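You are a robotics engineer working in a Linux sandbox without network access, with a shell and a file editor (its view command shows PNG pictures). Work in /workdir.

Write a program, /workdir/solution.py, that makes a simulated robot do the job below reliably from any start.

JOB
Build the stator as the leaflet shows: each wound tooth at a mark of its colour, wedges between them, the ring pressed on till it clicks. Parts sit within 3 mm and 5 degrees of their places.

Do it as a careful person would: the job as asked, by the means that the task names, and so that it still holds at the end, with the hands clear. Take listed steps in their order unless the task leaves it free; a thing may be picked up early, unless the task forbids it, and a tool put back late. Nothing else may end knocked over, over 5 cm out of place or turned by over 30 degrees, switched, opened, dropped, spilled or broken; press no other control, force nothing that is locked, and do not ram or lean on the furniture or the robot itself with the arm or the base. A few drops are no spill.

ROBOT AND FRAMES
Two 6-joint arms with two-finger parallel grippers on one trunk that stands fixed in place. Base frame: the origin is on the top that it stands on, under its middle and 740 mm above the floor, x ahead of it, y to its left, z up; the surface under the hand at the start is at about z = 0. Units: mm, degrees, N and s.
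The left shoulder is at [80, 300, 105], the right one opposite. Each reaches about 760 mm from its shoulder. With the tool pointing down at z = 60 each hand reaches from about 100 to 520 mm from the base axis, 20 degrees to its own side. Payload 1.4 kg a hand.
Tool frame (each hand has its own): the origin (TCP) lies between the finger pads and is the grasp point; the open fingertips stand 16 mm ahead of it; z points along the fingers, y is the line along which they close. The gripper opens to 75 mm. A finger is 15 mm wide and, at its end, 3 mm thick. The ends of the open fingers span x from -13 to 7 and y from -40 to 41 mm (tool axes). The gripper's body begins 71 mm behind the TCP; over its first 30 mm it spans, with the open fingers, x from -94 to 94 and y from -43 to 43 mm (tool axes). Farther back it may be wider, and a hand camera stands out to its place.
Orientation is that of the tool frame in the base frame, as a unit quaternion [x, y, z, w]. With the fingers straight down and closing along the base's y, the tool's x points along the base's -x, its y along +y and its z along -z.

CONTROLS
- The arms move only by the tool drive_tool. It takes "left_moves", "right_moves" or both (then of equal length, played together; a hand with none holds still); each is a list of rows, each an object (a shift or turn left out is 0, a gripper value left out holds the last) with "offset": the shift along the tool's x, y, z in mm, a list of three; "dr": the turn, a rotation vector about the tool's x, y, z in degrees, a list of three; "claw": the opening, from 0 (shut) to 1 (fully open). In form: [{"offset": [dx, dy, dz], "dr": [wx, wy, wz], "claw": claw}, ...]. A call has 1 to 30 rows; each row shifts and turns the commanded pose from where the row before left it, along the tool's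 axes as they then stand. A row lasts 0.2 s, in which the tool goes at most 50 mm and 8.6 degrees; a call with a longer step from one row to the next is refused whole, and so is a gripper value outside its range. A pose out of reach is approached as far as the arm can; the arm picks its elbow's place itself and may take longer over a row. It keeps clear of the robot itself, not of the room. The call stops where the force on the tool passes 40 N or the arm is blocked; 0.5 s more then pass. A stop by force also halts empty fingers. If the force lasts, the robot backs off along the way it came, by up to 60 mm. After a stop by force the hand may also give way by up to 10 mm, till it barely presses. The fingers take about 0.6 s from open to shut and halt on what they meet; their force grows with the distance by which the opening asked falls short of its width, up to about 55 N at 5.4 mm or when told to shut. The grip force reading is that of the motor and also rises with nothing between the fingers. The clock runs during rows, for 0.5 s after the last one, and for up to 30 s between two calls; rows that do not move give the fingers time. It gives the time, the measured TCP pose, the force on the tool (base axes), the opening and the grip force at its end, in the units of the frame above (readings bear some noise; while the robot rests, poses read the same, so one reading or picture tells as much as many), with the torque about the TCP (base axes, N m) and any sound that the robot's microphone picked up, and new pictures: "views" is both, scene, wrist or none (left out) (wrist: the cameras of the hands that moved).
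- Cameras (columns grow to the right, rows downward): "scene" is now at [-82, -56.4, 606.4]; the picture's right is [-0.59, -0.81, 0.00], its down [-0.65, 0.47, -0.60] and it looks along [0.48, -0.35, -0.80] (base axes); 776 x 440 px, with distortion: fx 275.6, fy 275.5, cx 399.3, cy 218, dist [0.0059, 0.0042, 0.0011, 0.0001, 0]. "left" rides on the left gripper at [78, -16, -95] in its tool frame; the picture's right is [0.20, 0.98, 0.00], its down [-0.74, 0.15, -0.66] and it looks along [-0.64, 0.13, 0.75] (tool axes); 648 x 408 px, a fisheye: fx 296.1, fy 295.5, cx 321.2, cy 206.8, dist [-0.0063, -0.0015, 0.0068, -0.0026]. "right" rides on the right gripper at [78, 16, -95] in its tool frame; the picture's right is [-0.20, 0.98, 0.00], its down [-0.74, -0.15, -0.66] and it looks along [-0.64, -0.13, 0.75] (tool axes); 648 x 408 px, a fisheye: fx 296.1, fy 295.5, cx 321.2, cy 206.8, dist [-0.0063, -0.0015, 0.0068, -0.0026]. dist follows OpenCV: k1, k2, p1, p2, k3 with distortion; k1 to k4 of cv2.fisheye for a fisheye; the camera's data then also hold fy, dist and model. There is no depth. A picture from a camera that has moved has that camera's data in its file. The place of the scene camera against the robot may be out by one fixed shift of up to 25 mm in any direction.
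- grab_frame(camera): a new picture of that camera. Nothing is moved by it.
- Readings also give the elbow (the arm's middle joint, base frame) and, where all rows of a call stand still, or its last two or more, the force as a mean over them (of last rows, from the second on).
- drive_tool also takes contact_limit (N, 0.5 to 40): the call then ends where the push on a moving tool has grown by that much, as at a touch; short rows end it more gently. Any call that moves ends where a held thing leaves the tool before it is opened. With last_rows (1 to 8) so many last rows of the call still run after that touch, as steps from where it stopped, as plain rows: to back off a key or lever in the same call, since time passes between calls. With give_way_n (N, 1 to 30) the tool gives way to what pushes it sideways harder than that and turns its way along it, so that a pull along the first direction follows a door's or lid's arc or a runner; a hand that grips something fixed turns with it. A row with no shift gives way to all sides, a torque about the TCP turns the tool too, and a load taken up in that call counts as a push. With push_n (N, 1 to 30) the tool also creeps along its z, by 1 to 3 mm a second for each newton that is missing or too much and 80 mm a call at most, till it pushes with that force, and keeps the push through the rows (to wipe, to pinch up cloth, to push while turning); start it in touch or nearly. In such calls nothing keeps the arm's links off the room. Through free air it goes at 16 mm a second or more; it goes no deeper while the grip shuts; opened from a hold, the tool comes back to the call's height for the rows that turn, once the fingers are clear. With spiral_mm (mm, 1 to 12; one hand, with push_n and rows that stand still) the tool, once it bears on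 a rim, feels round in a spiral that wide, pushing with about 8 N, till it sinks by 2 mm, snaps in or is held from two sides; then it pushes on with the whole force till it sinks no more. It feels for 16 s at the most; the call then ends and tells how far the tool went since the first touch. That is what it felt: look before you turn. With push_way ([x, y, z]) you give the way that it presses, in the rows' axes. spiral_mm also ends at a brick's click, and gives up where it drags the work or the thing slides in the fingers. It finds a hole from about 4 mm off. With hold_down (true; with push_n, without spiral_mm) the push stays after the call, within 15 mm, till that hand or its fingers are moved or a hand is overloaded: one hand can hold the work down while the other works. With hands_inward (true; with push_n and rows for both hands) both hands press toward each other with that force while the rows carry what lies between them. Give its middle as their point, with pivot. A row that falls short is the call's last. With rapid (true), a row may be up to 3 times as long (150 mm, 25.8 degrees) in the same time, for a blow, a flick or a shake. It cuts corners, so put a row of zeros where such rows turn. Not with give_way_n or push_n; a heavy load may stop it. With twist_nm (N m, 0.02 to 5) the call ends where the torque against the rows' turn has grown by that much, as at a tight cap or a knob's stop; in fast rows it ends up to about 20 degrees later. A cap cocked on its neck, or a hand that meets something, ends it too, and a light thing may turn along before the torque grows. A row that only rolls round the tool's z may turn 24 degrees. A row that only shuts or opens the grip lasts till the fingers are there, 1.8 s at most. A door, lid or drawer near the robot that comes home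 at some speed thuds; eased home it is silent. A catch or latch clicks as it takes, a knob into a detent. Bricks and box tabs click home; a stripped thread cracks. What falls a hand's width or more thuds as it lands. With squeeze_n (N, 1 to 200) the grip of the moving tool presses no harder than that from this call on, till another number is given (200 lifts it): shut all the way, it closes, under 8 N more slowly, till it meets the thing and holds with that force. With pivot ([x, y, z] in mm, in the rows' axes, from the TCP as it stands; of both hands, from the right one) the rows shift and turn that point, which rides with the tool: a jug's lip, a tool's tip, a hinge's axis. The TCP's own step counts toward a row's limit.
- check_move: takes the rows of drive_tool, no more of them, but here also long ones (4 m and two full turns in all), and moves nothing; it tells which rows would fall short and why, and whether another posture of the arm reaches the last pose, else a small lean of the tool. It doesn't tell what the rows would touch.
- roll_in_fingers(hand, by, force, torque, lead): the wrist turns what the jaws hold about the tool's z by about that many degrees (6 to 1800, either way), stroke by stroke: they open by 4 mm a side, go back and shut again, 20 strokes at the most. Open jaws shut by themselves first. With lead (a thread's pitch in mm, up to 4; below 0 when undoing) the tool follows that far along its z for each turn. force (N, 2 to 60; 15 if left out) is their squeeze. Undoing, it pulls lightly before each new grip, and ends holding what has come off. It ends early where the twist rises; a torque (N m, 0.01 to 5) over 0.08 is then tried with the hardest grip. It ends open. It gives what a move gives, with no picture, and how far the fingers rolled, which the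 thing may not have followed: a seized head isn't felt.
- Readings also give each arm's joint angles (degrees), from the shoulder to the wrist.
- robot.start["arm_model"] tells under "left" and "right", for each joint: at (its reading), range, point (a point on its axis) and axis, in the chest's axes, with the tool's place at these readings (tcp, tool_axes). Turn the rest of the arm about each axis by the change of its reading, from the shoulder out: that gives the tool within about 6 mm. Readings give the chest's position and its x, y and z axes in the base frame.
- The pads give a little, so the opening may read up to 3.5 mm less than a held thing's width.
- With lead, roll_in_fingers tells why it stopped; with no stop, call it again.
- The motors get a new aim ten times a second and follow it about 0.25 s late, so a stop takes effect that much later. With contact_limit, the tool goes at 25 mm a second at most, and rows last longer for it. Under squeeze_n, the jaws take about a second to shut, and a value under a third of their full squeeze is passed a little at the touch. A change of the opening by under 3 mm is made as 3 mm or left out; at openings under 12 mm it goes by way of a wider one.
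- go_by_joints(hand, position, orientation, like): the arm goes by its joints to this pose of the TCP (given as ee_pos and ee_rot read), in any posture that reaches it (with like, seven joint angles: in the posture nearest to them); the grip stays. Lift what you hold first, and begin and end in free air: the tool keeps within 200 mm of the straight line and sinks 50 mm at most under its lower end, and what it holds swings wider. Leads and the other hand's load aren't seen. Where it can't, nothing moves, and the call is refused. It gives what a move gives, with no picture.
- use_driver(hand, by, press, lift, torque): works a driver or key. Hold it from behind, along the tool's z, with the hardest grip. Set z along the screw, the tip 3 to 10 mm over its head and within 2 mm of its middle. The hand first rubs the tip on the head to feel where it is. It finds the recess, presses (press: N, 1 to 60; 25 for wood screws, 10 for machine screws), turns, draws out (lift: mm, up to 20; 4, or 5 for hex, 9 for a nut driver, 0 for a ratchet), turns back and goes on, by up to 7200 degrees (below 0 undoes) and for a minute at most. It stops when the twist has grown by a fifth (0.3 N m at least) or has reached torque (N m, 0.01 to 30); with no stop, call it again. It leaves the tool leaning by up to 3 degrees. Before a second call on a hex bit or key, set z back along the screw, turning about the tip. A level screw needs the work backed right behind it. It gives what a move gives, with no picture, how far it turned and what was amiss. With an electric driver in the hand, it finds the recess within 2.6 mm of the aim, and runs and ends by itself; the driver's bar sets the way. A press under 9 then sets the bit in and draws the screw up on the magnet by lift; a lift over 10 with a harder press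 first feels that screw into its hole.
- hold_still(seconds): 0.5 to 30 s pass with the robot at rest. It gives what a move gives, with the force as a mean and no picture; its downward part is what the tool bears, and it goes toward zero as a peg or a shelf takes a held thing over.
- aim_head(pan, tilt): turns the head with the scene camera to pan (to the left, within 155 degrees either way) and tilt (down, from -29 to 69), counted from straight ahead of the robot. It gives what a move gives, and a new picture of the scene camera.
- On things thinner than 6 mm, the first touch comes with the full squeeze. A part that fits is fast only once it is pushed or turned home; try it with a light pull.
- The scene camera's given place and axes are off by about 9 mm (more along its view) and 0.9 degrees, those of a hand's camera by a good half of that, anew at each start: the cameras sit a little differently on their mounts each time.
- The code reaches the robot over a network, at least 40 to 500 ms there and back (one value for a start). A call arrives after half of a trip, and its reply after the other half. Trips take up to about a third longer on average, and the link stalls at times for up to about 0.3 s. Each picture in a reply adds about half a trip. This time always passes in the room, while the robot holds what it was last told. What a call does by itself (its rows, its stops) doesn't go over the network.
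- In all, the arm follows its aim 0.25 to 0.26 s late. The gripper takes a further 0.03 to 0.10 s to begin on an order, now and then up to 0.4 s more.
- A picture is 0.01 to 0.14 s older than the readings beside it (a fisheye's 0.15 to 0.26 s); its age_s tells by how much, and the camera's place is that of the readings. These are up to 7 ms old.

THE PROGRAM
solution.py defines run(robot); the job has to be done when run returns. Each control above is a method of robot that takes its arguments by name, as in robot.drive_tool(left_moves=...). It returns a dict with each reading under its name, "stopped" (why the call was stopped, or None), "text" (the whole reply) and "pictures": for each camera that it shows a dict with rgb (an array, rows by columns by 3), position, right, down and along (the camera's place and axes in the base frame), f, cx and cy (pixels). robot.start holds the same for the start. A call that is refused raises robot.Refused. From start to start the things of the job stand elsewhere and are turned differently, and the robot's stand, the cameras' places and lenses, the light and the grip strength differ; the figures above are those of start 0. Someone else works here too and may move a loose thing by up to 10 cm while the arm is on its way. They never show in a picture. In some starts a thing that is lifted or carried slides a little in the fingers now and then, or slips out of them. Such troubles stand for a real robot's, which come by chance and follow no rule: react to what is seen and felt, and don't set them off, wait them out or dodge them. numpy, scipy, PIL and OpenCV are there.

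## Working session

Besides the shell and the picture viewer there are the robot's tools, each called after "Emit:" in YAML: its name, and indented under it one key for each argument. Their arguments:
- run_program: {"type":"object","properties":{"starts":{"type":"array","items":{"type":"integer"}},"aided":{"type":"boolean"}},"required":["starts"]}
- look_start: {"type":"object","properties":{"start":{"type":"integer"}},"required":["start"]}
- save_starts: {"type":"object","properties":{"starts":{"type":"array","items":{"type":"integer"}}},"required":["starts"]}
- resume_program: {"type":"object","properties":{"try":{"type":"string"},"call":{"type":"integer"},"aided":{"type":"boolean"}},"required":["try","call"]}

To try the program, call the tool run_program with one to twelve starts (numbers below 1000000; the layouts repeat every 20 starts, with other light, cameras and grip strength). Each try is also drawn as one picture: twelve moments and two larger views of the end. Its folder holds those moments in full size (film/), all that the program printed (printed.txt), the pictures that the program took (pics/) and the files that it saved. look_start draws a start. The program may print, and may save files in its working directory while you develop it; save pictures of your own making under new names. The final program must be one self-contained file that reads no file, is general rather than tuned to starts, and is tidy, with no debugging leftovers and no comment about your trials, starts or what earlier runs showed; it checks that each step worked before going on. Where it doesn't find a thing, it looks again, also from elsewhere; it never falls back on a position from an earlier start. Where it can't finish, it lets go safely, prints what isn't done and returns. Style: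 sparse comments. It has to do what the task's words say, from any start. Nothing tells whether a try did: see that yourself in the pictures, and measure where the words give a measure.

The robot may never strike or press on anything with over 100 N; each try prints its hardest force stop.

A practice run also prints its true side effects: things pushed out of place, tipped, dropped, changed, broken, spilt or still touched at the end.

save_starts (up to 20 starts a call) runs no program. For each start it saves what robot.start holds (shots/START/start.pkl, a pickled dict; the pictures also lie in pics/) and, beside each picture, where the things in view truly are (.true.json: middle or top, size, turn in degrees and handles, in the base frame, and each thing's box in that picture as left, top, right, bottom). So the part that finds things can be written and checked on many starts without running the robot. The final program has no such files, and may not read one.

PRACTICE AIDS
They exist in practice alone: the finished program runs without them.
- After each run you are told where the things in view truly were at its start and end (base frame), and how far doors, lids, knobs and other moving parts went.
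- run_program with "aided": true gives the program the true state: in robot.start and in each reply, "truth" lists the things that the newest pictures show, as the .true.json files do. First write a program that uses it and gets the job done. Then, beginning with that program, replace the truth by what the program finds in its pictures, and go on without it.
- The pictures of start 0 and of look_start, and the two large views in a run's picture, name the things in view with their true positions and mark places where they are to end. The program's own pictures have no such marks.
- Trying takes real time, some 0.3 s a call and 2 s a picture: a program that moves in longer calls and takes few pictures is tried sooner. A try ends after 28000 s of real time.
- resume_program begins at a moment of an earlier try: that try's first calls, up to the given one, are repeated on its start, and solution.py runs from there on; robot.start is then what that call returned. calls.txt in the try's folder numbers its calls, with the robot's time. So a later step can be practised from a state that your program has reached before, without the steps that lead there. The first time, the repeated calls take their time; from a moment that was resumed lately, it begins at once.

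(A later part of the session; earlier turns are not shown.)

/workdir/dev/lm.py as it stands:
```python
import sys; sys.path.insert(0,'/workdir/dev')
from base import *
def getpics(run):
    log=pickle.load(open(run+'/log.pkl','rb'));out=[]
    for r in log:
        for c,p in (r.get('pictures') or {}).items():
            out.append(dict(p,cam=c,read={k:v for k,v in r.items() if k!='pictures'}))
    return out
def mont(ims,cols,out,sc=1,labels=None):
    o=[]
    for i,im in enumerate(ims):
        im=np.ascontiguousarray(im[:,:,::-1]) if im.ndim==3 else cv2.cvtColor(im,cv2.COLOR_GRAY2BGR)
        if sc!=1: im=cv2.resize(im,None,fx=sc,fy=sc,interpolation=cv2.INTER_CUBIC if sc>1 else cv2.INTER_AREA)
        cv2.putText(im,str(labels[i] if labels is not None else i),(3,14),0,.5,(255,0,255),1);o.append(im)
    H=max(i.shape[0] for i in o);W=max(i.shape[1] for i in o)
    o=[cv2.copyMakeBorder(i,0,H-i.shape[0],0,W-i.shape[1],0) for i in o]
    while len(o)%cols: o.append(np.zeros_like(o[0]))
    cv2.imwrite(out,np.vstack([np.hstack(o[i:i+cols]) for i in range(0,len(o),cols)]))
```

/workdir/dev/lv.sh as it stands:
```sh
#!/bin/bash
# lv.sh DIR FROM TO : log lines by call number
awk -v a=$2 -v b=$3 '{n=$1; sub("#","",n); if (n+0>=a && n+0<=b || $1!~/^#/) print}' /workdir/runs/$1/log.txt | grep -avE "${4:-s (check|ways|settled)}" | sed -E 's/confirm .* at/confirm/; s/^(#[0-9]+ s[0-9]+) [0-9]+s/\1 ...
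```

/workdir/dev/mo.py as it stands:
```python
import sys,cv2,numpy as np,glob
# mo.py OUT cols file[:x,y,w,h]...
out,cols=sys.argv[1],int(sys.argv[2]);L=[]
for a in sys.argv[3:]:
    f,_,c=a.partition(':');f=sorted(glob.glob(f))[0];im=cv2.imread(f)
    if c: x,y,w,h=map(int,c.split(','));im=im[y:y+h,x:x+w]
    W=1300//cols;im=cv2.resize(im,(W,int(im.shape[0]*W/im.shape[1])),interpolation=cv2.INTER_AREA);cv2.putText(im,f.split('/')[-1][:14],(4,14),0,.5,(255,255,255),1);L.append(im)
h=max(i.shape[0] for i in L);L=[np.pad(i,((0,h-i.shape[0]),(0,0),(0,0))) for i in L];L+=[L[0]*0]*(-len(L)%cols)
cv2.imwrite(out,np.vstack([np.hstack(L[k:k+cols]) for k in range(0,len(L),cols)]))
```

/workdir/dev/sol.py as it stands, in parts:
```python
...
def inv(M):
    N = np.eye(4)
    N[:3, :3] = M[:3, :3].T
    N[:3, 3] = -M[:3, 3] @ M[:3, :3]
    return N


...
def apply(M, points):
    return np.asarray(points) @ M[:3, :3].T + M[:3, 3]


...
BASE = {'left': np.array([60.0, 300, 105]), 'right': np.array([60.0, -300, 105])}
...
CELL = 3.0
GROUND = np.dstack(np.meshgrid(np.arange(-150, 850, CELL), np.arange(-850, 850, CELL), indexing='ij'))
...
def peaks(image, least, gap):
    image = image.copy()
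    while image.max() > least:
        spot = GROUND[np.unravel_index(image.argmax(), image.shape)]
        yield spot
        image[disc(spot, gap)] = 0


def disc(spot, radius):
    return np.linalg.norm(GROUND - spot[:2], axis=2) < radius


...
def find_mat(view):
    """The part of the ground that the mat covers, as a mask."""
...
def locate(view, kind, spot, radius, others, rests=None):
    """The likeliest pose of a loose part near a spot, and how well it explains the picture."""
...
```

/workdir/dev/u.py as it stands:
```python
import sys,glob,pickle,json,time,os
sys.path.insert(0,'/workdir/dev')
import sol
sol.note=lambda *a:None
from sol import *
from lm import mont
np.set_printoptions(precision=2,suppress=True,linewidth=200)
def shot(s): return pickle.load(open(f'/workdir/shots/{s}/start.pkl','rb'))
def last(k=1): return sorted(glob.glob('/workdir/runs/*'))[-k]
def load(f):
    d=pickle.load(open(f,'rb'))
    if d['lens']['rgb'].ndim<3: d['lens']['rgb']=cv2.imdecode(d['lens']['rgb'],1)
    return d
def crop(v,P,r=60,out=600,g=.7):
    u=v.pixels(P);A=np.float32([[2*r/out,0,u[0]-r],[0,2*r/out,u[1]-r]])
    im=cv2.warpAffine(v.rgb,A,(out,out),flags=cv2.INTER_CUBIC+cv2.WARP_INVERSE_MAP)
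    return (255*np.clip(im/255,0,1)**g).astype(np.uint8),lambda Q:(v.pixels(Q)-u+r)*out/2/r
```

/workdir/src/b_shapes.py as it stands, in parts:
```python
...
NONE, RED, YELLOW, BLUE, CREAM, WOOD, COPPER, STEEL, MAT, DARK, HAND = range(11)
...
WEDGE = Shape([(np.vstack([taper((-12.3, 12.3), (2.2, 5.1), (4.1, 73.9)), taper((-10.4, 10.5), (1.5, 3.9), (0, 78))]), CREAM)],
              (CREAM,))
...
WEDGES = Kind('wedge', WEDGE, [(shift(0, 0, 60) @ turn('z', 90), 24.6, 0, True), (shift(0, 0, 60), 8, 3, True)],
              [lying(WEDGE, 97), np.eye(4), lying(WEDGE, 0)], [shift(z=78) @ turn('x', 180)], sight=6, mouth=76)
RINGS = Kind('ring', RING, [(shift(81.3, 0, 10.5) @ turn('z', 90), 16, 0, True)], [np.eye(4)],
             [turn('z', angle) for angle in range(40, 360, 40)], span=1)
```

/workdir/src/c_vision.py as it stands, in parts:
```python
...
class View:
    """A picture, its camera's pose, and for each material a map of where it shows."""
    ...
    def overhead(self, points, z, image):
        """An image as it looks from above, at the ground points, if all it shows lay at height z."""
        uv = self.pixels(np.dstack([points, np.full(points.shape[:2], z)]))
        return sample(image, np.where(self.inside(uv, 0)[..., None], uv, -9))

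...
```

View /workdir/a.png

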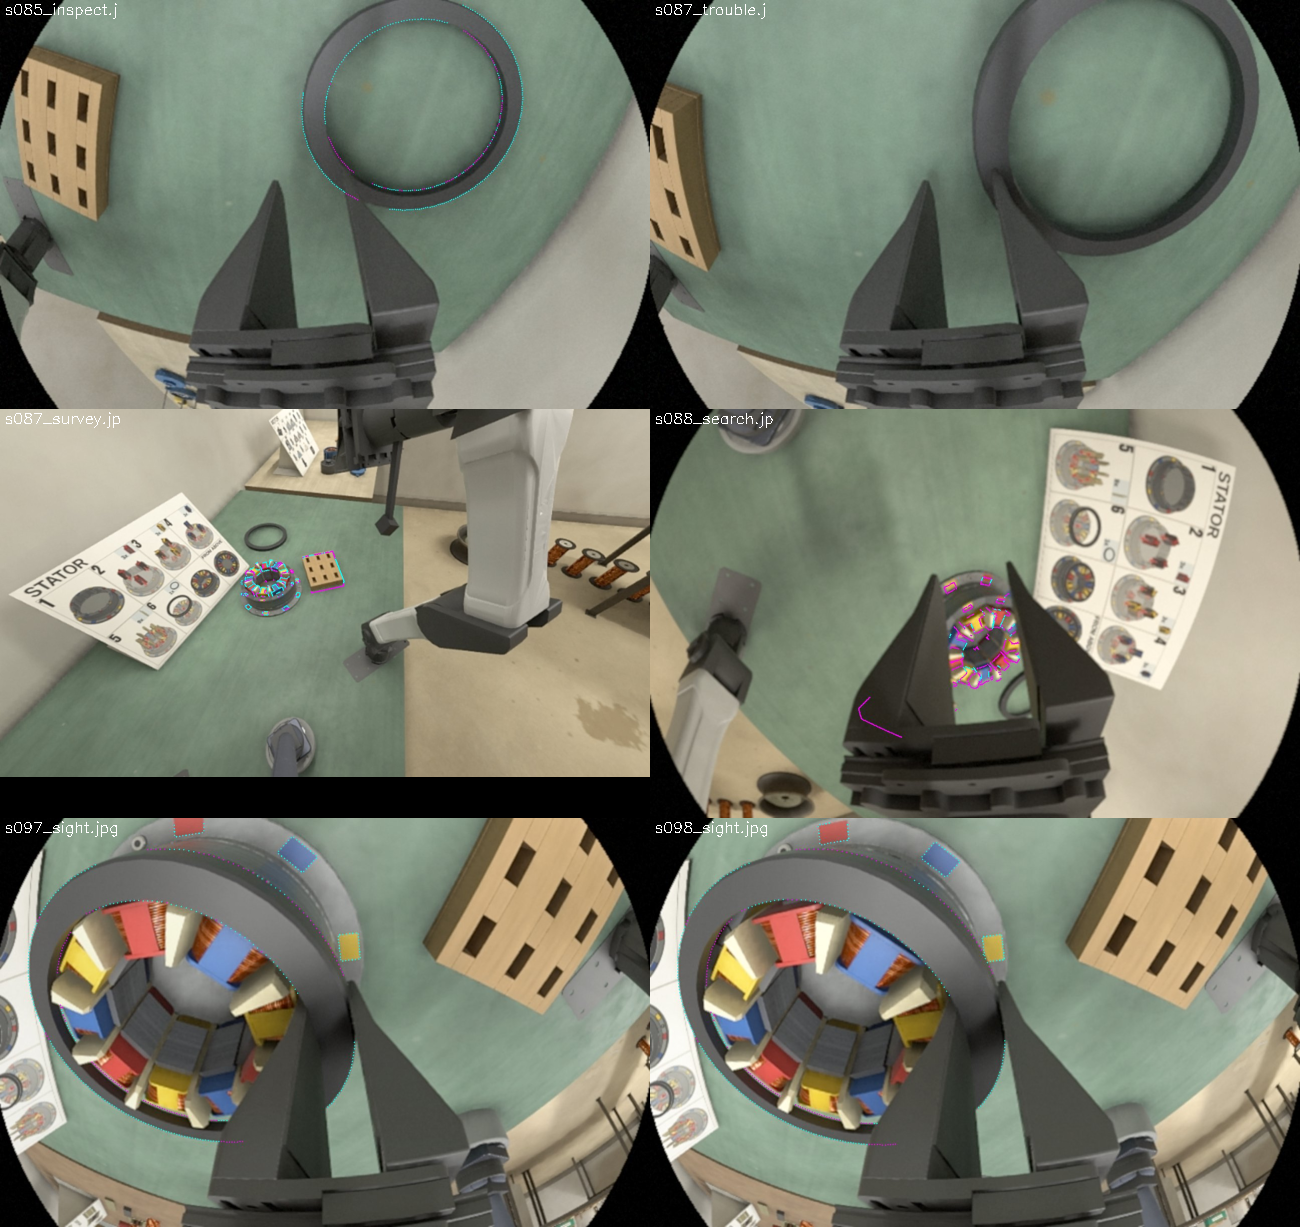

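```bash
cd /workdir; for d in runs/03[2-9]* runs/04*; do [ -f $d/log.txt ] && awk -v d=${d#runs/} '/s plan ring/{r=1} r&&/s inspect/{z=z" "$8} r&&/s sight/&&!h{h=$9" "$10" "$11" s"$5} r&&/s down/&&!dn{dn=$6" of "$8} END{if(r) print d,"z",z,"| dhold",h,"| depth",dn}' $d/log.txt; done | tr -d ']['; sed -n '/def outline/,/def edges/p' src/c_vision.py; sed -n 1,40p src/c_vision.py
```

```text
032_start40 z  2.7 | dhold -1.0 -0.4 -0.5 s0.70 | depth 6.8 of 4.4
032_start54 z  2.1 -1.5 5.3 0.1 1.4 1.8 1.7 0.3 1.5 | dhold 0.9 -1.2 -0.4 s0.49 | depth -19.0 of 2.3
036_start40 z  1.6 | dhold -0.5 0.0 -0.3 s0.64 | depth 3.9 of 3.2
037_start70 z  3.1 | dhold 1.7 -0.7 -0.3 s0.52 | depth 3.0 of 1.9
037_start71 z  -3.5 | dhold 1.1 -0.5 -0.1 s0.64 | depth 1.8 of 2.5
040_start64 z  -6.1 | dhold -1.3 -0.8 -0.6 s0.52 | depth 4.6 of 6.9
041_start81 z  -3.4 -5.7 | dhold -0.8 -0.2 -0.4 s0.65 | depth 3.0 of 6.9
041_start82 z  2.8 | dhold 2.5 -0.5 -1.0 s0.64 | depth 2.2 of 1.2
041_start83 z  0.9 2.6 | dhold -2.1 -0.6 -0.4 s0.56 | depth 3.2 of 5.4
041_start85 z  -0.7 2.7 | dhold -9.6 1.8 2.2 s0.51 | depth -0.4 of 5.9
041_start87 z  2.2 | dhold 1.5 -0.4 -0.5 s0.49 | depth 3.8 of 1.7
041_start89 z  -2.3 | dhold -0.8 -0.1 -0.5 s0.59 | depth 2.3 of 4.3
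041_start93 z  -3.4 -4.0 | dhold 0.7 0.4 -1.0 s0.72 | depth 3.8 of 3.5
042_start82 z  3.0 | dhold 0.3 -1.0 -1.0 s0.66 | depth 5.5 of 3.9
042_start86 z  -10.6 -5.5 | dhold 10.6 0.4 -1.4 s0.59 | depth 1.5 of 0.5
042_start88 z  0.9 | dhold 2.9 -0.1 -0.3 s0.66 | depth 1.8 of 0.4
042_start92 z  2.2 | dhold 2.2 -0.9 -0.4 s0.60 | depth 2.3 of 1.4
042_start95 z  -16.0 -9.3 -9.1 -6.5 -20.1 -10.7 -17.7 2.8 | dhold 8.3 -0.6 -1.2 s0.63 | depth 2.3 of 0.2
042_start96 z  -1.1 | dhold 0.9 -0.8 -0.7 s0.60 | depth 1.5 of 3.0
042_start97 z  -3.3 | dhold 2.9 -0.2 -1.0 s0.59 | depth 2.9 of 1.5
042_start98 z  1.7 | dhold -1.0 -0.6 2.4 s0.51 | depth 2.8 of 1.9
042_start99 z  -2.6 -3.1 | dhold 3.4 -0.2 -0.5 s0.68 | depth 1.0 of -0.0
    def outline(self, shape, M, others):
        """The shape's visible edge points that border a key material, with the materials on both sides."""
        M = inv(self.camera) @ M
        points, bodies = apply(M, shape.points), [(shape, M)] + self.bodies(others)
        distance, rays = np.linalg.norm(points, axis=1), unit(points)
        across = np.cross(rays, shape.tangents @ M[:3, :3].T)
        i = np.flatnonzero(self.inside(self.project(points)) & (np.linalg.norm(across, axis=1) > 0.25))
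        across = unit(across)

        def beside(px):
            pairs = np.vstack([rays[i] + across[i] * side * px / self.lens['f'] for side in (-1, 1)])
            return (x.reshape(2, -1) for x in cast(unit(pairs), bodies))

        depth, near = beside(0.15)
        key = np.isin(near, shape.keys) & (np.abs(depth - distance[i]) < 1)
        ok = (near[0] != near[1]) & key.any(0) & (depth.min(0) > distance[i] - 1) & (near != HAND).all(0)
        i, near, key = i[ok], near[:, ok], key[:, ok]
        _, far = beside(2)
        ok = ((far == near) | (~key & (far != near[::-1]) & (far != HAND))).all(0)
        i, near, first = i[ok], near[:, ok], key[0, ok]
        outward = across[i] * np.where(first, 1, -1)[:, None] @ M[:3, :3]
        return i, outward, np.where(first, near[0], near[1]), np.where(first, near[1], near[0])

    def edges(self, shape, M, others, reach):


# ---------------------------------------------------------------- pictures

def camera_pose(picture):
    M = shift(*picture['position'])
    u, _, v = np.linalg.svd(np.array([picture[axis] for axis in ('right', 'down', 'along')]).T)
    M[:3, :3] = u @ v
    return M


def ramp(x, width):
    return np.float32(np.clip(0.5 + x / width, 0, 1))


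def sample(image, uv):
    uv = np.float32(uv)
    return cv2.remap(image, uv[..., 0].copy(), uv[..., 1].copy(), cv2.INTER_LINEAR)


class View:
    """A picture, its camera's pose, and for each material a map of where it shows."""

    def __init__(self, picture, camera, blockers=()):
        self.lens, self.camera, self.blockers = picture, camera, list(blockers)
        self.rgb = np.float32(picture['rgb'])
        smooth = cv2.GaussianBlur(self.rgb, (0, 0), 0.7)
        log, value = np.log(smooth + 6), smooth.max(2)
        a, b = log[..., 0] - log[..., 1], log[..., 2] - log[..., 1]
        green = (a < -0.08) & (a > -0.45) & (b < -0.03) & (b > -0.45) & (value > 40)
        if green.sum() > 500:  # the mat tells the colour cast
            a, b = a - np.median(a[green]) - 0.18, b - np.median(b[green]) - 0.16
        lit = ramp(value - 22, 14)
        self.maps = {
            RED: ramp(a - 0.45, 0.25) * ramp(b + 0.08 + 0.3 * a, 0.2) * lit,
            YELLOW: ramp(-b - 0.62, 0.3) * ramp(0.05 - a - 0.3 * b, 0.2) * lit,
            BLUE: ramp(b - a - 0.4, 0.3) * ramp(b - 0.12, 0.15) * lit,
            COPPER: ramp(a - 0.3, 0.2) * ramp(-b - 0.08 - 0.3 * a, 0.2) * ramp(a + 0.3 * b - 0.05, 0.2),
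            CREAM: (ramp(-b - 0.15, 0.1) * ramp(b + 0.62, 0.2) * ramp(a + 0.07, 0.08) * ramp(0.18 - a, 0.1)
                    * ramp(value - 55, 30)),
```

```bash
cd /workdir/dev; export OMP_NUM_THREADS=1; sed -n 40,52p ../src/c_vision.py; grep -a "s ring " ../runs/04*/log.txt | sed -E 's/.*runs.//; s/.log.txt:#[0-9]+ s[0-9]+ [0-9]+s ring//; s/dH.*//' | paste - - | cut -c1-130; python - <<'E'
from u import *
for f in ['/workdir/runs/042_start94/v087_survey.pkl','/workdir/runs/041_start94/v001_survey.pkl']+sorted(glob.glob('/workdir/runs/042_start94/v*_search.pkl'))[:16]:
    d=load(f);v=View(d['lens'],d['camera'])
    if 'survey' in f: m=find_mat(v)
    distance = np.hypot(*np.meshgrid(*[np.arange(-36, 37) * CELL] * 2))
    def share(material, inner, outer):
        kernel = np.float32((distance > inner) & (distance < outer))
        return cv2.filter2D(v.overhead(GROUND, 10, v.maps[material]), -1, kernel / kernel.sum())
    a,b=share(DARK,75,88),share(MAT,40,66);s=a*b*disc(np.array([640,-330]),120);ij=np.unravel_index(s.argmax(),s.shape)
    if s.max()>.05:
        w,M=locate(v,RINGS,GROUND[ij],30,[])
        print(f[-16:],GROUND[ij],a[ij],b[ij],m[ij],w,None if M is None else M[:3,3])
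E
```

```text
                    * ramp(value - 55, 30)),
            WOOD: ramp(a - 0.18, 0.1) * ramp(0.6 - a, 0.2) * ramp(-b - 0.2, 0.1),
            MAT: ramp(-a - 0.09, 0.1) * ramp(-b - 0.06, 0.1) * lit,
            STEEL: ramp(0.14 - np.hypot(a, b), 0.12)}
        self.maps[DARK] = self.maps[STEEL] * ramp(125 - value, 50)

    def project(self, points):
        """Pixels of points in the camera's frame."""
        k, (x, y, z) = self.lens['dist'], np.moveaxis(points, -1, 0)
        if self.lens['model'] == 'fisheye':
            r = np.hypot(x, y) + 1e-9
            t = np.arctan2(r, z)
            scale = t * np.polyval([*k[::-1], 1], t * t) / r
040_start64 0.96 0.76 at [0.3 -0.4 -0.2 -0.2 0.5 0.0] 	040_start64 1.00 0.66 at [0.9 0.3 0.1 -0.0 0.4 -0.0] 
041_start81 0.92 0.74 at [-0.1 -0.7 -0.3 0.3 0.2 -0.0] 	041_start81 0.96 0.73 at [1.2 -0.5 0.3 0.1 -0.2 -0.0] 
041_start83 0.84 0.62 at [0.4 -1.3 -0.4 -0.0 -0.0 -0.0] 	041_start83 0.62 0.83 at [-0.0 -0.5 -0.6 0.2 -0.8 -0.0] 
041_start85 0.36 0.79 at [-0.5 1.3 0.5 -1.8 -0.2 0.2] 	041_start85 0.88 0.64 at [0.4 -1.0 0.6 -0.0 -0.6 0.0] 
041_start87 0.00 0.91 at [1.7 -0.6 -0.8 -0.7 0.2 -0.0] 	041_start87 0.98 0.60 at [0.3 -0.9 5.6 4.2 -0.2 -0.0] 
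041_start89 0.98 0.82 at [-0.5 -0.5 -0.7 0.2 0.1 -0.0] 	041_start89 0.87 0.65 at [1.0 -0.4 -0.0 0.4 0.2 0.0] 
041_start93 0.70 0.95 at [-0.2 -0.5 -1.8 -0.1 0.4 -0.0] 	041_start93 0.90 0.70 at [0.7 -0.1 2.2 -1.0 1.8 -0.0] 
042_start82 0.89 0.76 at [-0.7 -0.9 -0.9 -0.3 -0.2 0.0] 	042_start82 0.73 0.80 at [0.5 -0.5 -1.8 0.2 -0.3 0.0] 
042_start86 0.82 0.85 at [-0.4 -1.1 -1.6 0.0 0.2 -0.0] 	042_start86 0.96 0.73 at [0.8 -0.7 0.5 0.1 -0.0 -0.0] 
042_start88 1.00 0.86 at [0.2 -0.1 -0.5 -0.2 0.1 0.0] 	042_start88 0.81 0.69 at [1.2 -0.4 -0.3 0.3 -0.0 -0.0] 
042_start92 0.91 0.73 at [-1.4 -0.8 0.2 0.0 0.1 0.0] 	042_start92 0.78 0.59 at [0.1 -0.8 -0.9 0.5 -0.1 0.0] 
042_start95 0.00 0.89 at [-0.4 0.5 -1.8 -1.2 -1.6 0.0] 	042_start95 0.70 0.60 at [0.8 -0.3 1.0 -0.2 -0.6 0.0] 
042_start96 0.61 0.78 at [-0.3 -0.2 -0.7 -0.1 0.3 -0.0] 	042_start96 0.96 0.65 at [1.0 -0.2 -0.0 0.4 -0.1 -0.0] 
042_start97 0.68 0.83 at [-0.6 -0.1 -1.6 -0.2 0.4 -0.0] 	042_start97 0.99 0.70 at [1.0 -0.3 0.4 -0.1 0.3 -0.0] 
042_start98 0.05 0.99 at [4.6 0.7 -3.3 -0.0 0.8 -0.0] 	042_start98 0.95 0.70 at [1.1 -0.6 0.3 0.2 -0.3 -0.0] 
042_start99 0.97 0.78 at [0.3 -0.6 -1.9 -0.2 0.4 -0.0] 	042_start99 0.91 0.68 at [1.2 -0.2 0.2 0.1 0.0 -0.0] 
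/v087_survey.pkl [ 732. -253.] 0.85353875 0.99784565 True 0.15876149358768513 [ 733.33 -254.13   -1.97]
/v001_survey.pkl [ 729. -250.] 0.83537924 0.9976252 True 0.15577115584582532 [ 731.93 -248.17   -2.57]
/v088_search.pkl [ 579. -319.] 0.4758498 0.8149333 True -1 None
/v089_search.pkl [ 732. -265.] 0.6344353 0.74763995 True 0.2557842832012918 [ 733.88 -266.29   -3.04]
/v090_search.pkl [ 723. -274.] 0.84004 0.703498 True 0.28249203340401735 [ 734.14 -268.96   -9.7 ]
/v091_search.pkl [ 732. -262.] 0.938631 0.99994886 True 0.3176122408746589 [ 733.45 -261.69   -3.93]
/v092_search.pkl [ 555. -247.] 0.268139 0.61138064 True -1 None
/v093_search.pkl [ 720. -256.] 0.8541113 0.9865728 True 0.2308958862849627 [ 734.02 -261.55  -10.57]
/v095_search.pkl [ 564. -259.] 0.227543 0.6560755 True -1 None
/v096_search.pkl [ 573. -247.] 0.6194637 0.5274224 True 0.08916181895148925 [ 539.99 -265.76    1.78]
/v098_search.pkl [ 555. -274.] 0.2737956 0.62384474 True -1 None
/v101_search.pkl [ 693. -223.] 0.45852196 0.5159382 True -1 None
```

```bash
cd /workdir/dev; export OMP_NUM_THREADS=1; ./lv.sh 032_start54 425 470 "s (check|ways|survey|search)" 140 | head -30; cat > r1.py <<'E'
from u import *
distance = np.hypot(*np.meshgrid(*[np.arange(-36, 37) * CELL] * 2))
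def sc(v):
    def share(material, inner, outer):
        kernel = np.float32((distance > inner) & (distance < outer))
        return cv2.filter2D(v.overhead(GROUND, 10, v.maps[material]), -1, kernel / kernel.sum())
    return share(DARK,75,88)*share(MAT,40,66)
def at(s,p): return s[int((p[0]+150)/3),int((p[1]+850)/3)]
ring={}
for f in sorted(glob.glob('/workdir/runs/*/v001_survey.pkl'))[::-1]:
    n=int(f.split('start')[1].split('/')[0]);d=load(f)
    if sum(map(sum,d['filled'])): continue
    v=View(d['lens'],d['camera']);s=sc(v)*find_mat(v)*~disc(d['housing'][:2,3],95);P=list(itertools.islice(peaks(s,0,100),2))
    ring.setdefault(n%20,[P[0],int(min(np.linalg.norm(P[0]-b[:2]) for b in BASE.values()))]).append('%.2f/%.2f'%(at(s,P[0]),at(s,P[1])))
for k in sorted(ring): print(k,*ring[k])
E
python r1.py
```

```text
#425 s73 sight 0.81 dhold [-0.1 -0.5 0.8 1.2 -0.2 0.8] H 0.84 dH [0.1 -1.4 1.0]
#429 s73 down depth 20.6 of 50.0 nose [-0.0 1.0] rot [0.4 -0.1 -0.0] F [3.9 1.8 1.2]
#430 s73 down depth 47.6 of 50.0 nose [0.9 0.8] rot [0.6 -0.2 0.1] F [3.5 2.1 0.7]
#433 s74 confirm [0.3 -0.1 0.4 0.1 0.4 0.1]
#433 s74 plan ring [730.1 -255.6] right w16 cost 11.9 roll -20 tilt 41 -> seat 0
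#435 s75 inspect 0.54 [732.6 -260.0 2.1] yaw -1 tilt 0 moved 5
#435 s75 plan ring [732.6 -259.9] right w16 cost 13.5 roll -107 tilt 42 -> seat 0
#437 s76 inspect 0.66 [728.2 -257.4 -1.5] yaw 1 tilt 1 moved 5
#437 s76 plan ring [728.2 -257.2] right w16 cost 12.5 roll -105 tilt 41 -> seat 0
#438 s76 heldback [0.3 0.1 0.2 -1.4 -0.7 -0.2] [-5.1 0.3 -0.3]
#442 s76 heldback [0.5 1.5 0.0 0.0 -0.6 1.2] [1.2 -2.9 9.2]
#446 s76 grip w 14.6 off [8.6 1.7 -3.7]
#447 s76 heldback [-0.8 -4.9 -1.2 -0.6 2.1 0.1] [3.5 -0.3 -1.2]
   #448 stopped in row 11 (right hand): the held thing left the tool; the commanded pose is now the measured one
#449 s77 trouble the ring has slipped out @[395.8 -152.7 96.5]
#450 s77 heldback [-0.5 -3.8 -0.8 0.0 0.7 0.1] [-1.3 0.2 1.2]
   #451 right hand out of reach, approached as far as the arm can: row 12 (row 12: joint 4 at its end (1 is at the shoulder); short by 27.0 
#455 s79 plan ring [223.1 151.6] right w16 cost 0.0 roll 34 tilt 3 -> seat 0
#457 s80 inspect 0.56 [219.3 154.6 5.3] yaw -1 tilt 2 moved 5
#458 s80 plan ring [219.3 154.3] right w16 cost 0.0 roll 33 tilt 2 -> seat 0
#461 s80 grip w 15.5 off [1.1 3.6 -1.1]
#464 s81 held 0.49 dhold [1.8 1.1 0.9 -1.2 -0.4 0.4]
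#464 s82 sight 0.49 dhold [1.8 1.1 0.9 -1.2 -0.4 0.4] H 0.92 dH [3.4 1.2 -0.1]
0 [ 564. -460.] 528 0.94/0.52
1 [ 582. -148.] 543 0.91/0.31 0.98/0.34 0.97/0.34
2 [435. -34.] 459 0.98/0.32 0.97/0.32 0.98/0.32 0.98/0.32
3 [ 492. -472.] 464 0.95/0.34 0.96/0.35
4 [ 447. -238.] 391 0.97/0.35
5 [ 720. -259.] 661 0.97/0.35 0.96/0.32
6 [ 564. -268.] 505 0.93/0.33 0.97/0.29
7 [408. -46.] 430 0.95/0.33 0.96/0.34 0.96/0.34
8 [567.  11.] 583 0.97/0.34
9 [ 435. -160.] 400 0.98/0.34 0.97/0.34 0.98/0.33 0.96/0.34 0.96/0.34
10 [ 432. -106.] 419 0.98/0.33 0.95/0.29
11 [ 480. -193.] 433 0.96/0.33 0.98/0.33
12 [435.  -4.] 477 0.98/0.37 0.97/0.39 0.97/0.48
13 [ 444. -208.] 394 0.97/0.33
14 [ 735. -253.] 676 0.85/0.32 0.84/0.32 0.95/0.33
15 [525. -64.] 521 0.89/0.32
16 [ 507. -331.] 448 0.98/0.32
17 [ 459. -232.] 404 0.96/0.34
18 [ 690. -145.] 648 0.94/0.34
19 [ 561. -244.] 504 0.96/0.32
```

```bash
cd /workdir; dev/lv.sh 042_start97 556 640 "s (check|ways|survey|search)" 125 | sed -E 's/, approached as far as the arm can//' | grep -av "sight" | head -70; dev/lv.sh 042_start97 886 916 "s (check|ways|survey|search)" 125;  cd runs; python ../dev/mo.py ../a.png 2 '042_start97/s083*:250,0,900,600' '042_start97/s089*:250,0,900,600' '042_start97/s093*' '042_start97/s180*'
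```

```text
#556 s79 plan wedge [133.3 -161.4] right w8 cost 5.0 roll 52 tilt 10 -> seat -140
#558 s80 rack 0.95 [143.8 -98.3 -63.1] both 0.91/336 0.66/202 votes 2.07
#559 s80 plan wedge [132.1 -163.4] right w8 cost 5.0 roll 52 tilt 10 -> seat -140
#560 s80 settled 0 [-1.0 1.3 -0.8] [0.8 2.4 1.9]
#562 s80 settled 1 [-0.2 -0.5 1.6] [-0.8 0.6 -0.8]
#563 s80 grip w 8.2 off [0.3 0.2 -1.7]
#568 s81 settled 1 [0.6 0.8 1.1] [-2.4 -1.5 -1.0]
#569 s82 settled 0 [0.5 -0.4 3.2] [-2.4 -1.5 -1.0]
#571 s82 settled 1 [3.6 2.8 10.1] [0.3 1.1 9.5]
#572 s82 down depth 0.1 of 49.3 nose [10.9 2.2] rot [1.3 -1.4 -0.4] F [-2.9 -5.1 7.8]
#573 s82 down depth 1.6 of 49.3 nose [9.2 2.4] rot [2.0 -0.8 -0.8] F [0.0 -3.5 21.2]
#576 s83 settled 0 [3.3 3.9 -2.5] [2.8 -0.5 11.6]
#577 s84 settled 0 [2.9 4.6 -3.3] [2.8 -0.5 11.6]
#578 s84 settled 0 [2.3 5.0 12.9] [2.8 -2.0 15.5]
#579 s84 down depth -2.4 of 47.1 nose [9.4 2.6] rot [1.5 -1.3 -0.5] F [-0.3 -7.5 18.6]
#582 s85 settled 0 [0.1 8.8 0.4] [3.4 -1.4 15.6]
#583 s86 settled 0 [-0.3 8.6 -3.2] [3.4 -1.4 15.6]
#584 s86 settled 0 [-0.9 9.5 11.6] [1.2 -3.2 21.3]
#585 s86 down depth -1.7 of 47.4 nose [5.2 0.3] rot [1.2 -0.3 -0.4] F [-1.0 -5.3 21.0]
#588 s87 settled 0 [-0.7 10.4 -1.0] [0.8 -1.6 17.6]
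#589 s88 settled 0 [-0.7 10.5 -0.4] [0.8 -1.6 17.6]
#590 s88 settled 0 [-0.8 10.7 14.9] [0.9 -2.1 21.8]
#591 s88 down depth 1.3 of 44.8 nose [4.8 -0.5] rot [1.1 -1.2 0.1] F [-1.7 -4.0 25.2]
#593 s89 trouble the wedge does not go in @[359.4 -18.5 141.1]
#595 s90 held 0.11 dhold [-5.3 0.2 -0.2 -1.1 14.1 -1.4]
#603 s91 plan wedge [202.1 69.8] right w25 cost 2.0 roll 6 tilt 11 -> seat -140
#605 s92 inspect 0.54 [166.4 74.3 11.1] yaw 84 tilt 90 moved 36
#609 s92 plan wedge [205.2 77.9] right w8 cost 15.9 roll -70 tilt 28 -> table [180.0 152.0] tilt 0
#611 s93 inspect 0.71 [190.7 66.1 11.4] yaw -63 tilt 90 moved 26
#612 s93 plan wedge [229.5 70.3] right w8 cost 3.0 roll 101 tilt 34 -> seat -60
   #613 right hand out of reach: row 4 (row 4: the arm would meet the robot's body; short b
   #614 right hand out of reach: row 1 (row 1: the arm would meet the robot's body; short b
#615 s94 trouble the way is blocked @[125.5 53.4 112.8]
#618 s95 plan wedge [184.4 -79.6] left w25 cost 2.0 roll -76 tilt 10 -> seat -60
#620 s96 rack 0.77 [141.7 -98.8 -62.7] both 0.81/280 0.78/269 votes 2.10
#621 s96 plan wedge [177.9 -79.9] left w25 cost 2.0 roll -75 tilt 10 -> seat -60
#623 s96 settled 1 [0.7 0.3 -1.3] [0.7 2.0 -1.6]
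#624 s96 settled 0 [0.1 -1.5 1.8] [-0.4 2.2 -0.1]
#625 s96 grip w 23.8 off [-0.9 0.7 -1.2]
#631 s97 settled 2 [-0.0 -0.1 -1.6] [0.2 -0.1 0.5]
#632 s98 settled 0 [-0.5 0.6 -1.4] [0.2 -0.1 0.5]
#636 s98 settled 3 [2.0 0.9 1.0] [2.9 -2.8 1.5]
#637 s98 down depth 11.3 of 53.6 nose [0.2 -0.8] rot [-1.9 -2.6 0.1] F [2.7 -1.9 2.2]
#638 s98 down depth 18.8 of 53.6 nose [-0.6 1.3] rot [-0.5 -0.7 -0.5] F [-4.6 4.4 -3.6]
#639 s98 down depth 48.0 of 53.6 nose [1.5 0.8] rot [-0.2 -0.6 0.6] F [3.9 -2.4 4.8]
   #887 right hand out of reach, approached as far as the arm can: row 1 (row 1: the arm would meet the robot's body; short b
#892 s178 plan wedge [189.6 113.5] left w25 cost 0.0 roll -15 tilt 34 -> seat -140
#894 s179 inspect 0.78 [180.7 153.7 3.2] yaw -172 tilt 89 moved 3
#895 s179 plan wedge [186.5 115.1] left w25 cost 0.0 roll -15 tilt 34 -> seat -140
#896 s179 settled 0 [0.4 0.7 0.2] [-0.3 2.5 2.7]
#898 s179 settled 1 [0.8 -5.8 6.6] [3.1 -2.4 13.3]
#899 s179 grip w 0.0 off [8.1 -6.9 -0.8]
#901 s180 trouble the wedge was not gripped @[187.9 103.2 26.2]
#906 s181 plan wedge [176.6 124.1] left w25 cost 0.0 roll -15 tilt 34 -> seat -140
#908 s182 inspect 0.80 [167.0 164.0 3.2] yaw -172 tilt 89 moved 5
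#909 s182 plan wedge [172.2 125.3] left w25 cost 0.0 roll -14 tilt 34 -> seat -140
#910 s182 settled 0 [-1.0 -0.2 1.0] [0.8 -2.3 2.3]
#912 s182 settled 1 [-0.9 -5.4 6.3] [2.8 -6.0 14.1]
#913 s182 grip w 0.0 off [0.9 -14.5 -7.6]
#915 s183 trouble the wedge was not gripped @[173.3 101.4 30.1]
```

View /workdir/a.png

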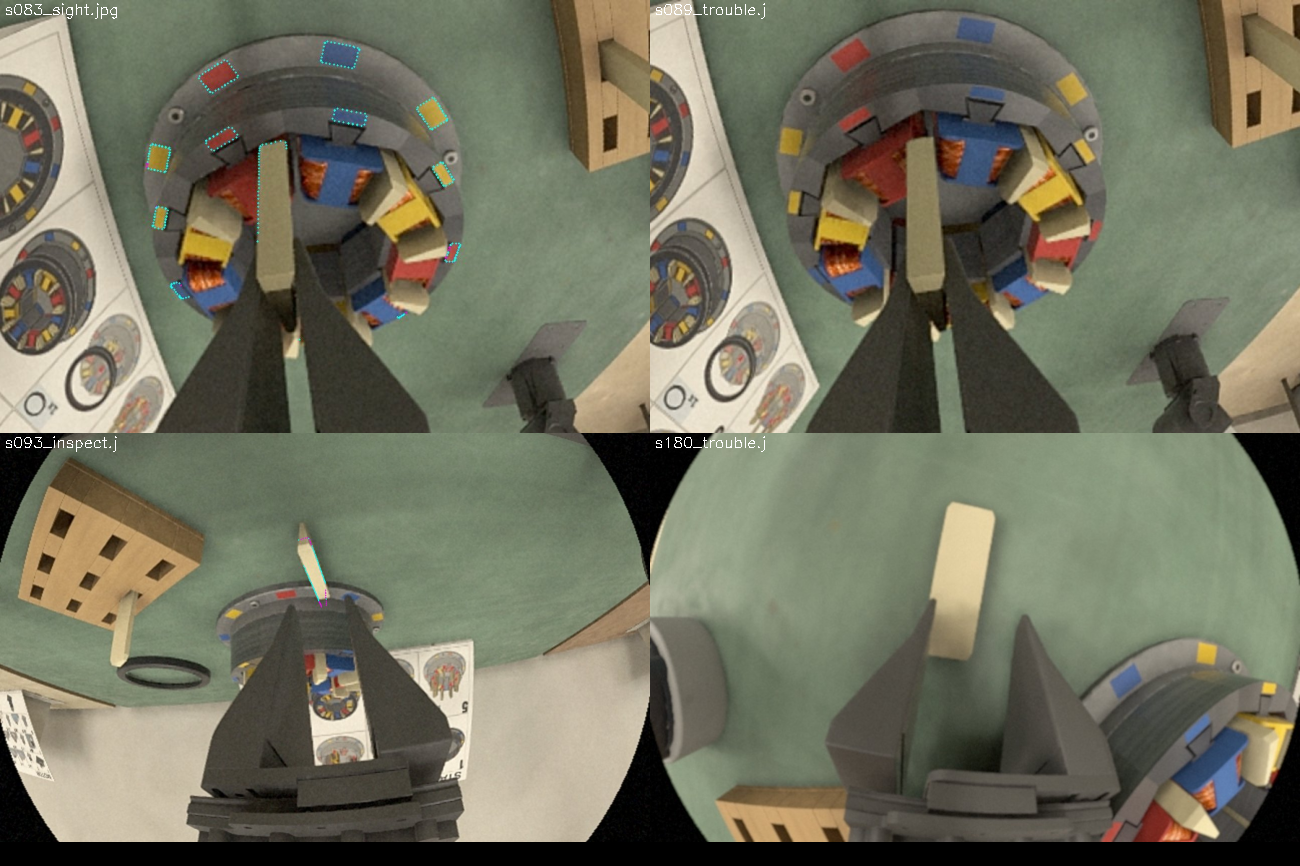

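```bash
cd /workdir/dev; export OMP_NUM_THREADS=1; python - <<'E'
from u import *
for n in (176,177,180,183,204):
    d=load(f'/workdir/runs/042_start97/v{n}_trouble.pkl');T=d['tool']
    W=[t for t in d['truth'] if 'wedge' in t['name'] and t['centre'][2]<20]
    print(n,T[:3,3],T[:3,1],T[:3,2],[(t['centre'],t['yaw'],t['tilt']) for t in W])
    v=View(d['lens'],d['camera'])
    if W:
        w,M=locate(v,WEDGES,np.array(W[0]['centre']),30,[]);print('   ',w,apply(M,WEDGE.middle),'in tool',apply(inv(T)@M,WEDGE.middle))
E
./lv.sh 042_start97 975 1060 "s (check|ways|survey|search|sight)" 125 | head -24; python mo.py ../a.png 2 '../runs/042_start97/s179*' '../runs/042_start97/s182*'
```

```text
176 [173.36 152.03 109.88] [ 0.01 -1.    0.02] [ 0.89 -0.   -0.46] []
177 [171.76 151.15 112.61] [-0.   -1.    0.02] [ 0.88 -0.01 -0.47] []
180 [187.86 103.17  26.22] [ 0.98  0.14 -0.12] [-0.18  0.59 -0.78] [([180.0, 123.0, 4.0], -172.0, 90)]
    0.7823814533018183 [170.78 126.2    4.96] in tool [  5.95 -11.13  33.39]
183 [173.26 101.42  30.09] [ 0.98  0.13 -0.14] [-0.19  0.52 -0.84] [([180.0, 124.0, 4.0], -172.0, 90)]
    0.8793645056977424 [170.39 126.83   3.61] in tool [ 7.5   4.24 35.79]
204 [171.16 114.3   26.92] [ 0.98  0.15 -0.14] [-0.2   0.58 -0.79] [([186.0, 132.0, 4.0], -169.0, 90)]
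    0.7373255597194657 [177.62 135.61   3.78] in tool [ 3.04 12.77 29.31]
#975 s203 plan wedge [172.5 126.4] left w25 cost 0.0 roll -14 tilt 34 -> seat -140
#976 s203 settled 0 [0.0 1.6 1.7] [-0.4 -0.6 0.9]
#978 s203 settled 1 [-0.8 -4.4 5.7] [2.1 -3.8 12.4]
#979 s203 grip w 0.0 off [9.2 -4.8 -1.3]
#981 s204 trouble the wedge was not gripped @[171.2 114.3 26.9]
#1028 s221 plan wedge [182.7 132.1] left w25 cost 5.3 roll -13 tilt 34 -> seat -140
#1030 s222 inspect 0.80 [171.2 172.6 3.5] yaw -170 tilt 90 moved 5
#1031 s222 plan wedge [178.2 134.3] left w25 cost 0.4 roll -14 tilt 35 -> seat -140
#1033 s222 settled 1 [1.2 0.4 -0.3] [1.4 -0.9 -1.4]
#1034 s222 settled 0 [-0.5 0.4 1.0] [1.0 -2.5 -0.4]
#1035 s222 grip w 23.4 off [1.4 -0.5 0.2]
#1040 s223 settled 0 [0.5 0.4 -0.0] [-1.0 4.8 -2.1]
#1041 s224 settled 0 [0.8 0.2 0.1] [-1.0 4.8 -2.1]
#1042 s224 settled 0 [0.1 1.0 1.3] [1.2 -4.0 1.1]
#1043 s224 down depth 7.7 of 49.5 nose [1.8 1.9] rot [0.3 -0.7 0.0] F [0.5 -3.3 1.4]
#1044 s224 down depth 19.8 of 49.5 nose [2.3 -0.2] rot [0.3 -0.8 0.2] F [0.8 1.2 0.4]
#1045 s224 down depth 49.9 of 49.5 nose [-3.3 2.1] rot [0.1 0.4 0.4] F [0.4 0.4 1.7]
#1049 s225 confirm [0.4 0.3 0.1 -0.0 -0.0 0.2] TRUE r 1.7 z 47.0 dyaw 1 tilt 0
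#1051 s226 confirm [1.0 -0.6 0.0 0.0 0.0 1.1] TRUE r 1.7 z 47.0 dyaw 1 tilt 0
#1051 s226 plan ring [462.6 -231.6] right w16 cost 0.0 roll -26 tilt 1 -> seat 0
#1054 s227 inspect 0.60 [463.9 -233.5 -3.3] yaw -0 tilt 0 moved 2
#1054 s227 plan ring [463.9 -233.5] right w16 cost 0.0 roll -26 tilt 0 -> seat 0
#1055 s227 settled 0 [1.2 -0.2 1.5] [0.7 -0.1 1.2]
#1060 s227 settled 4 [-0.7 -0.5 -1.4] [-1.6 -0.5 -1.2]
```

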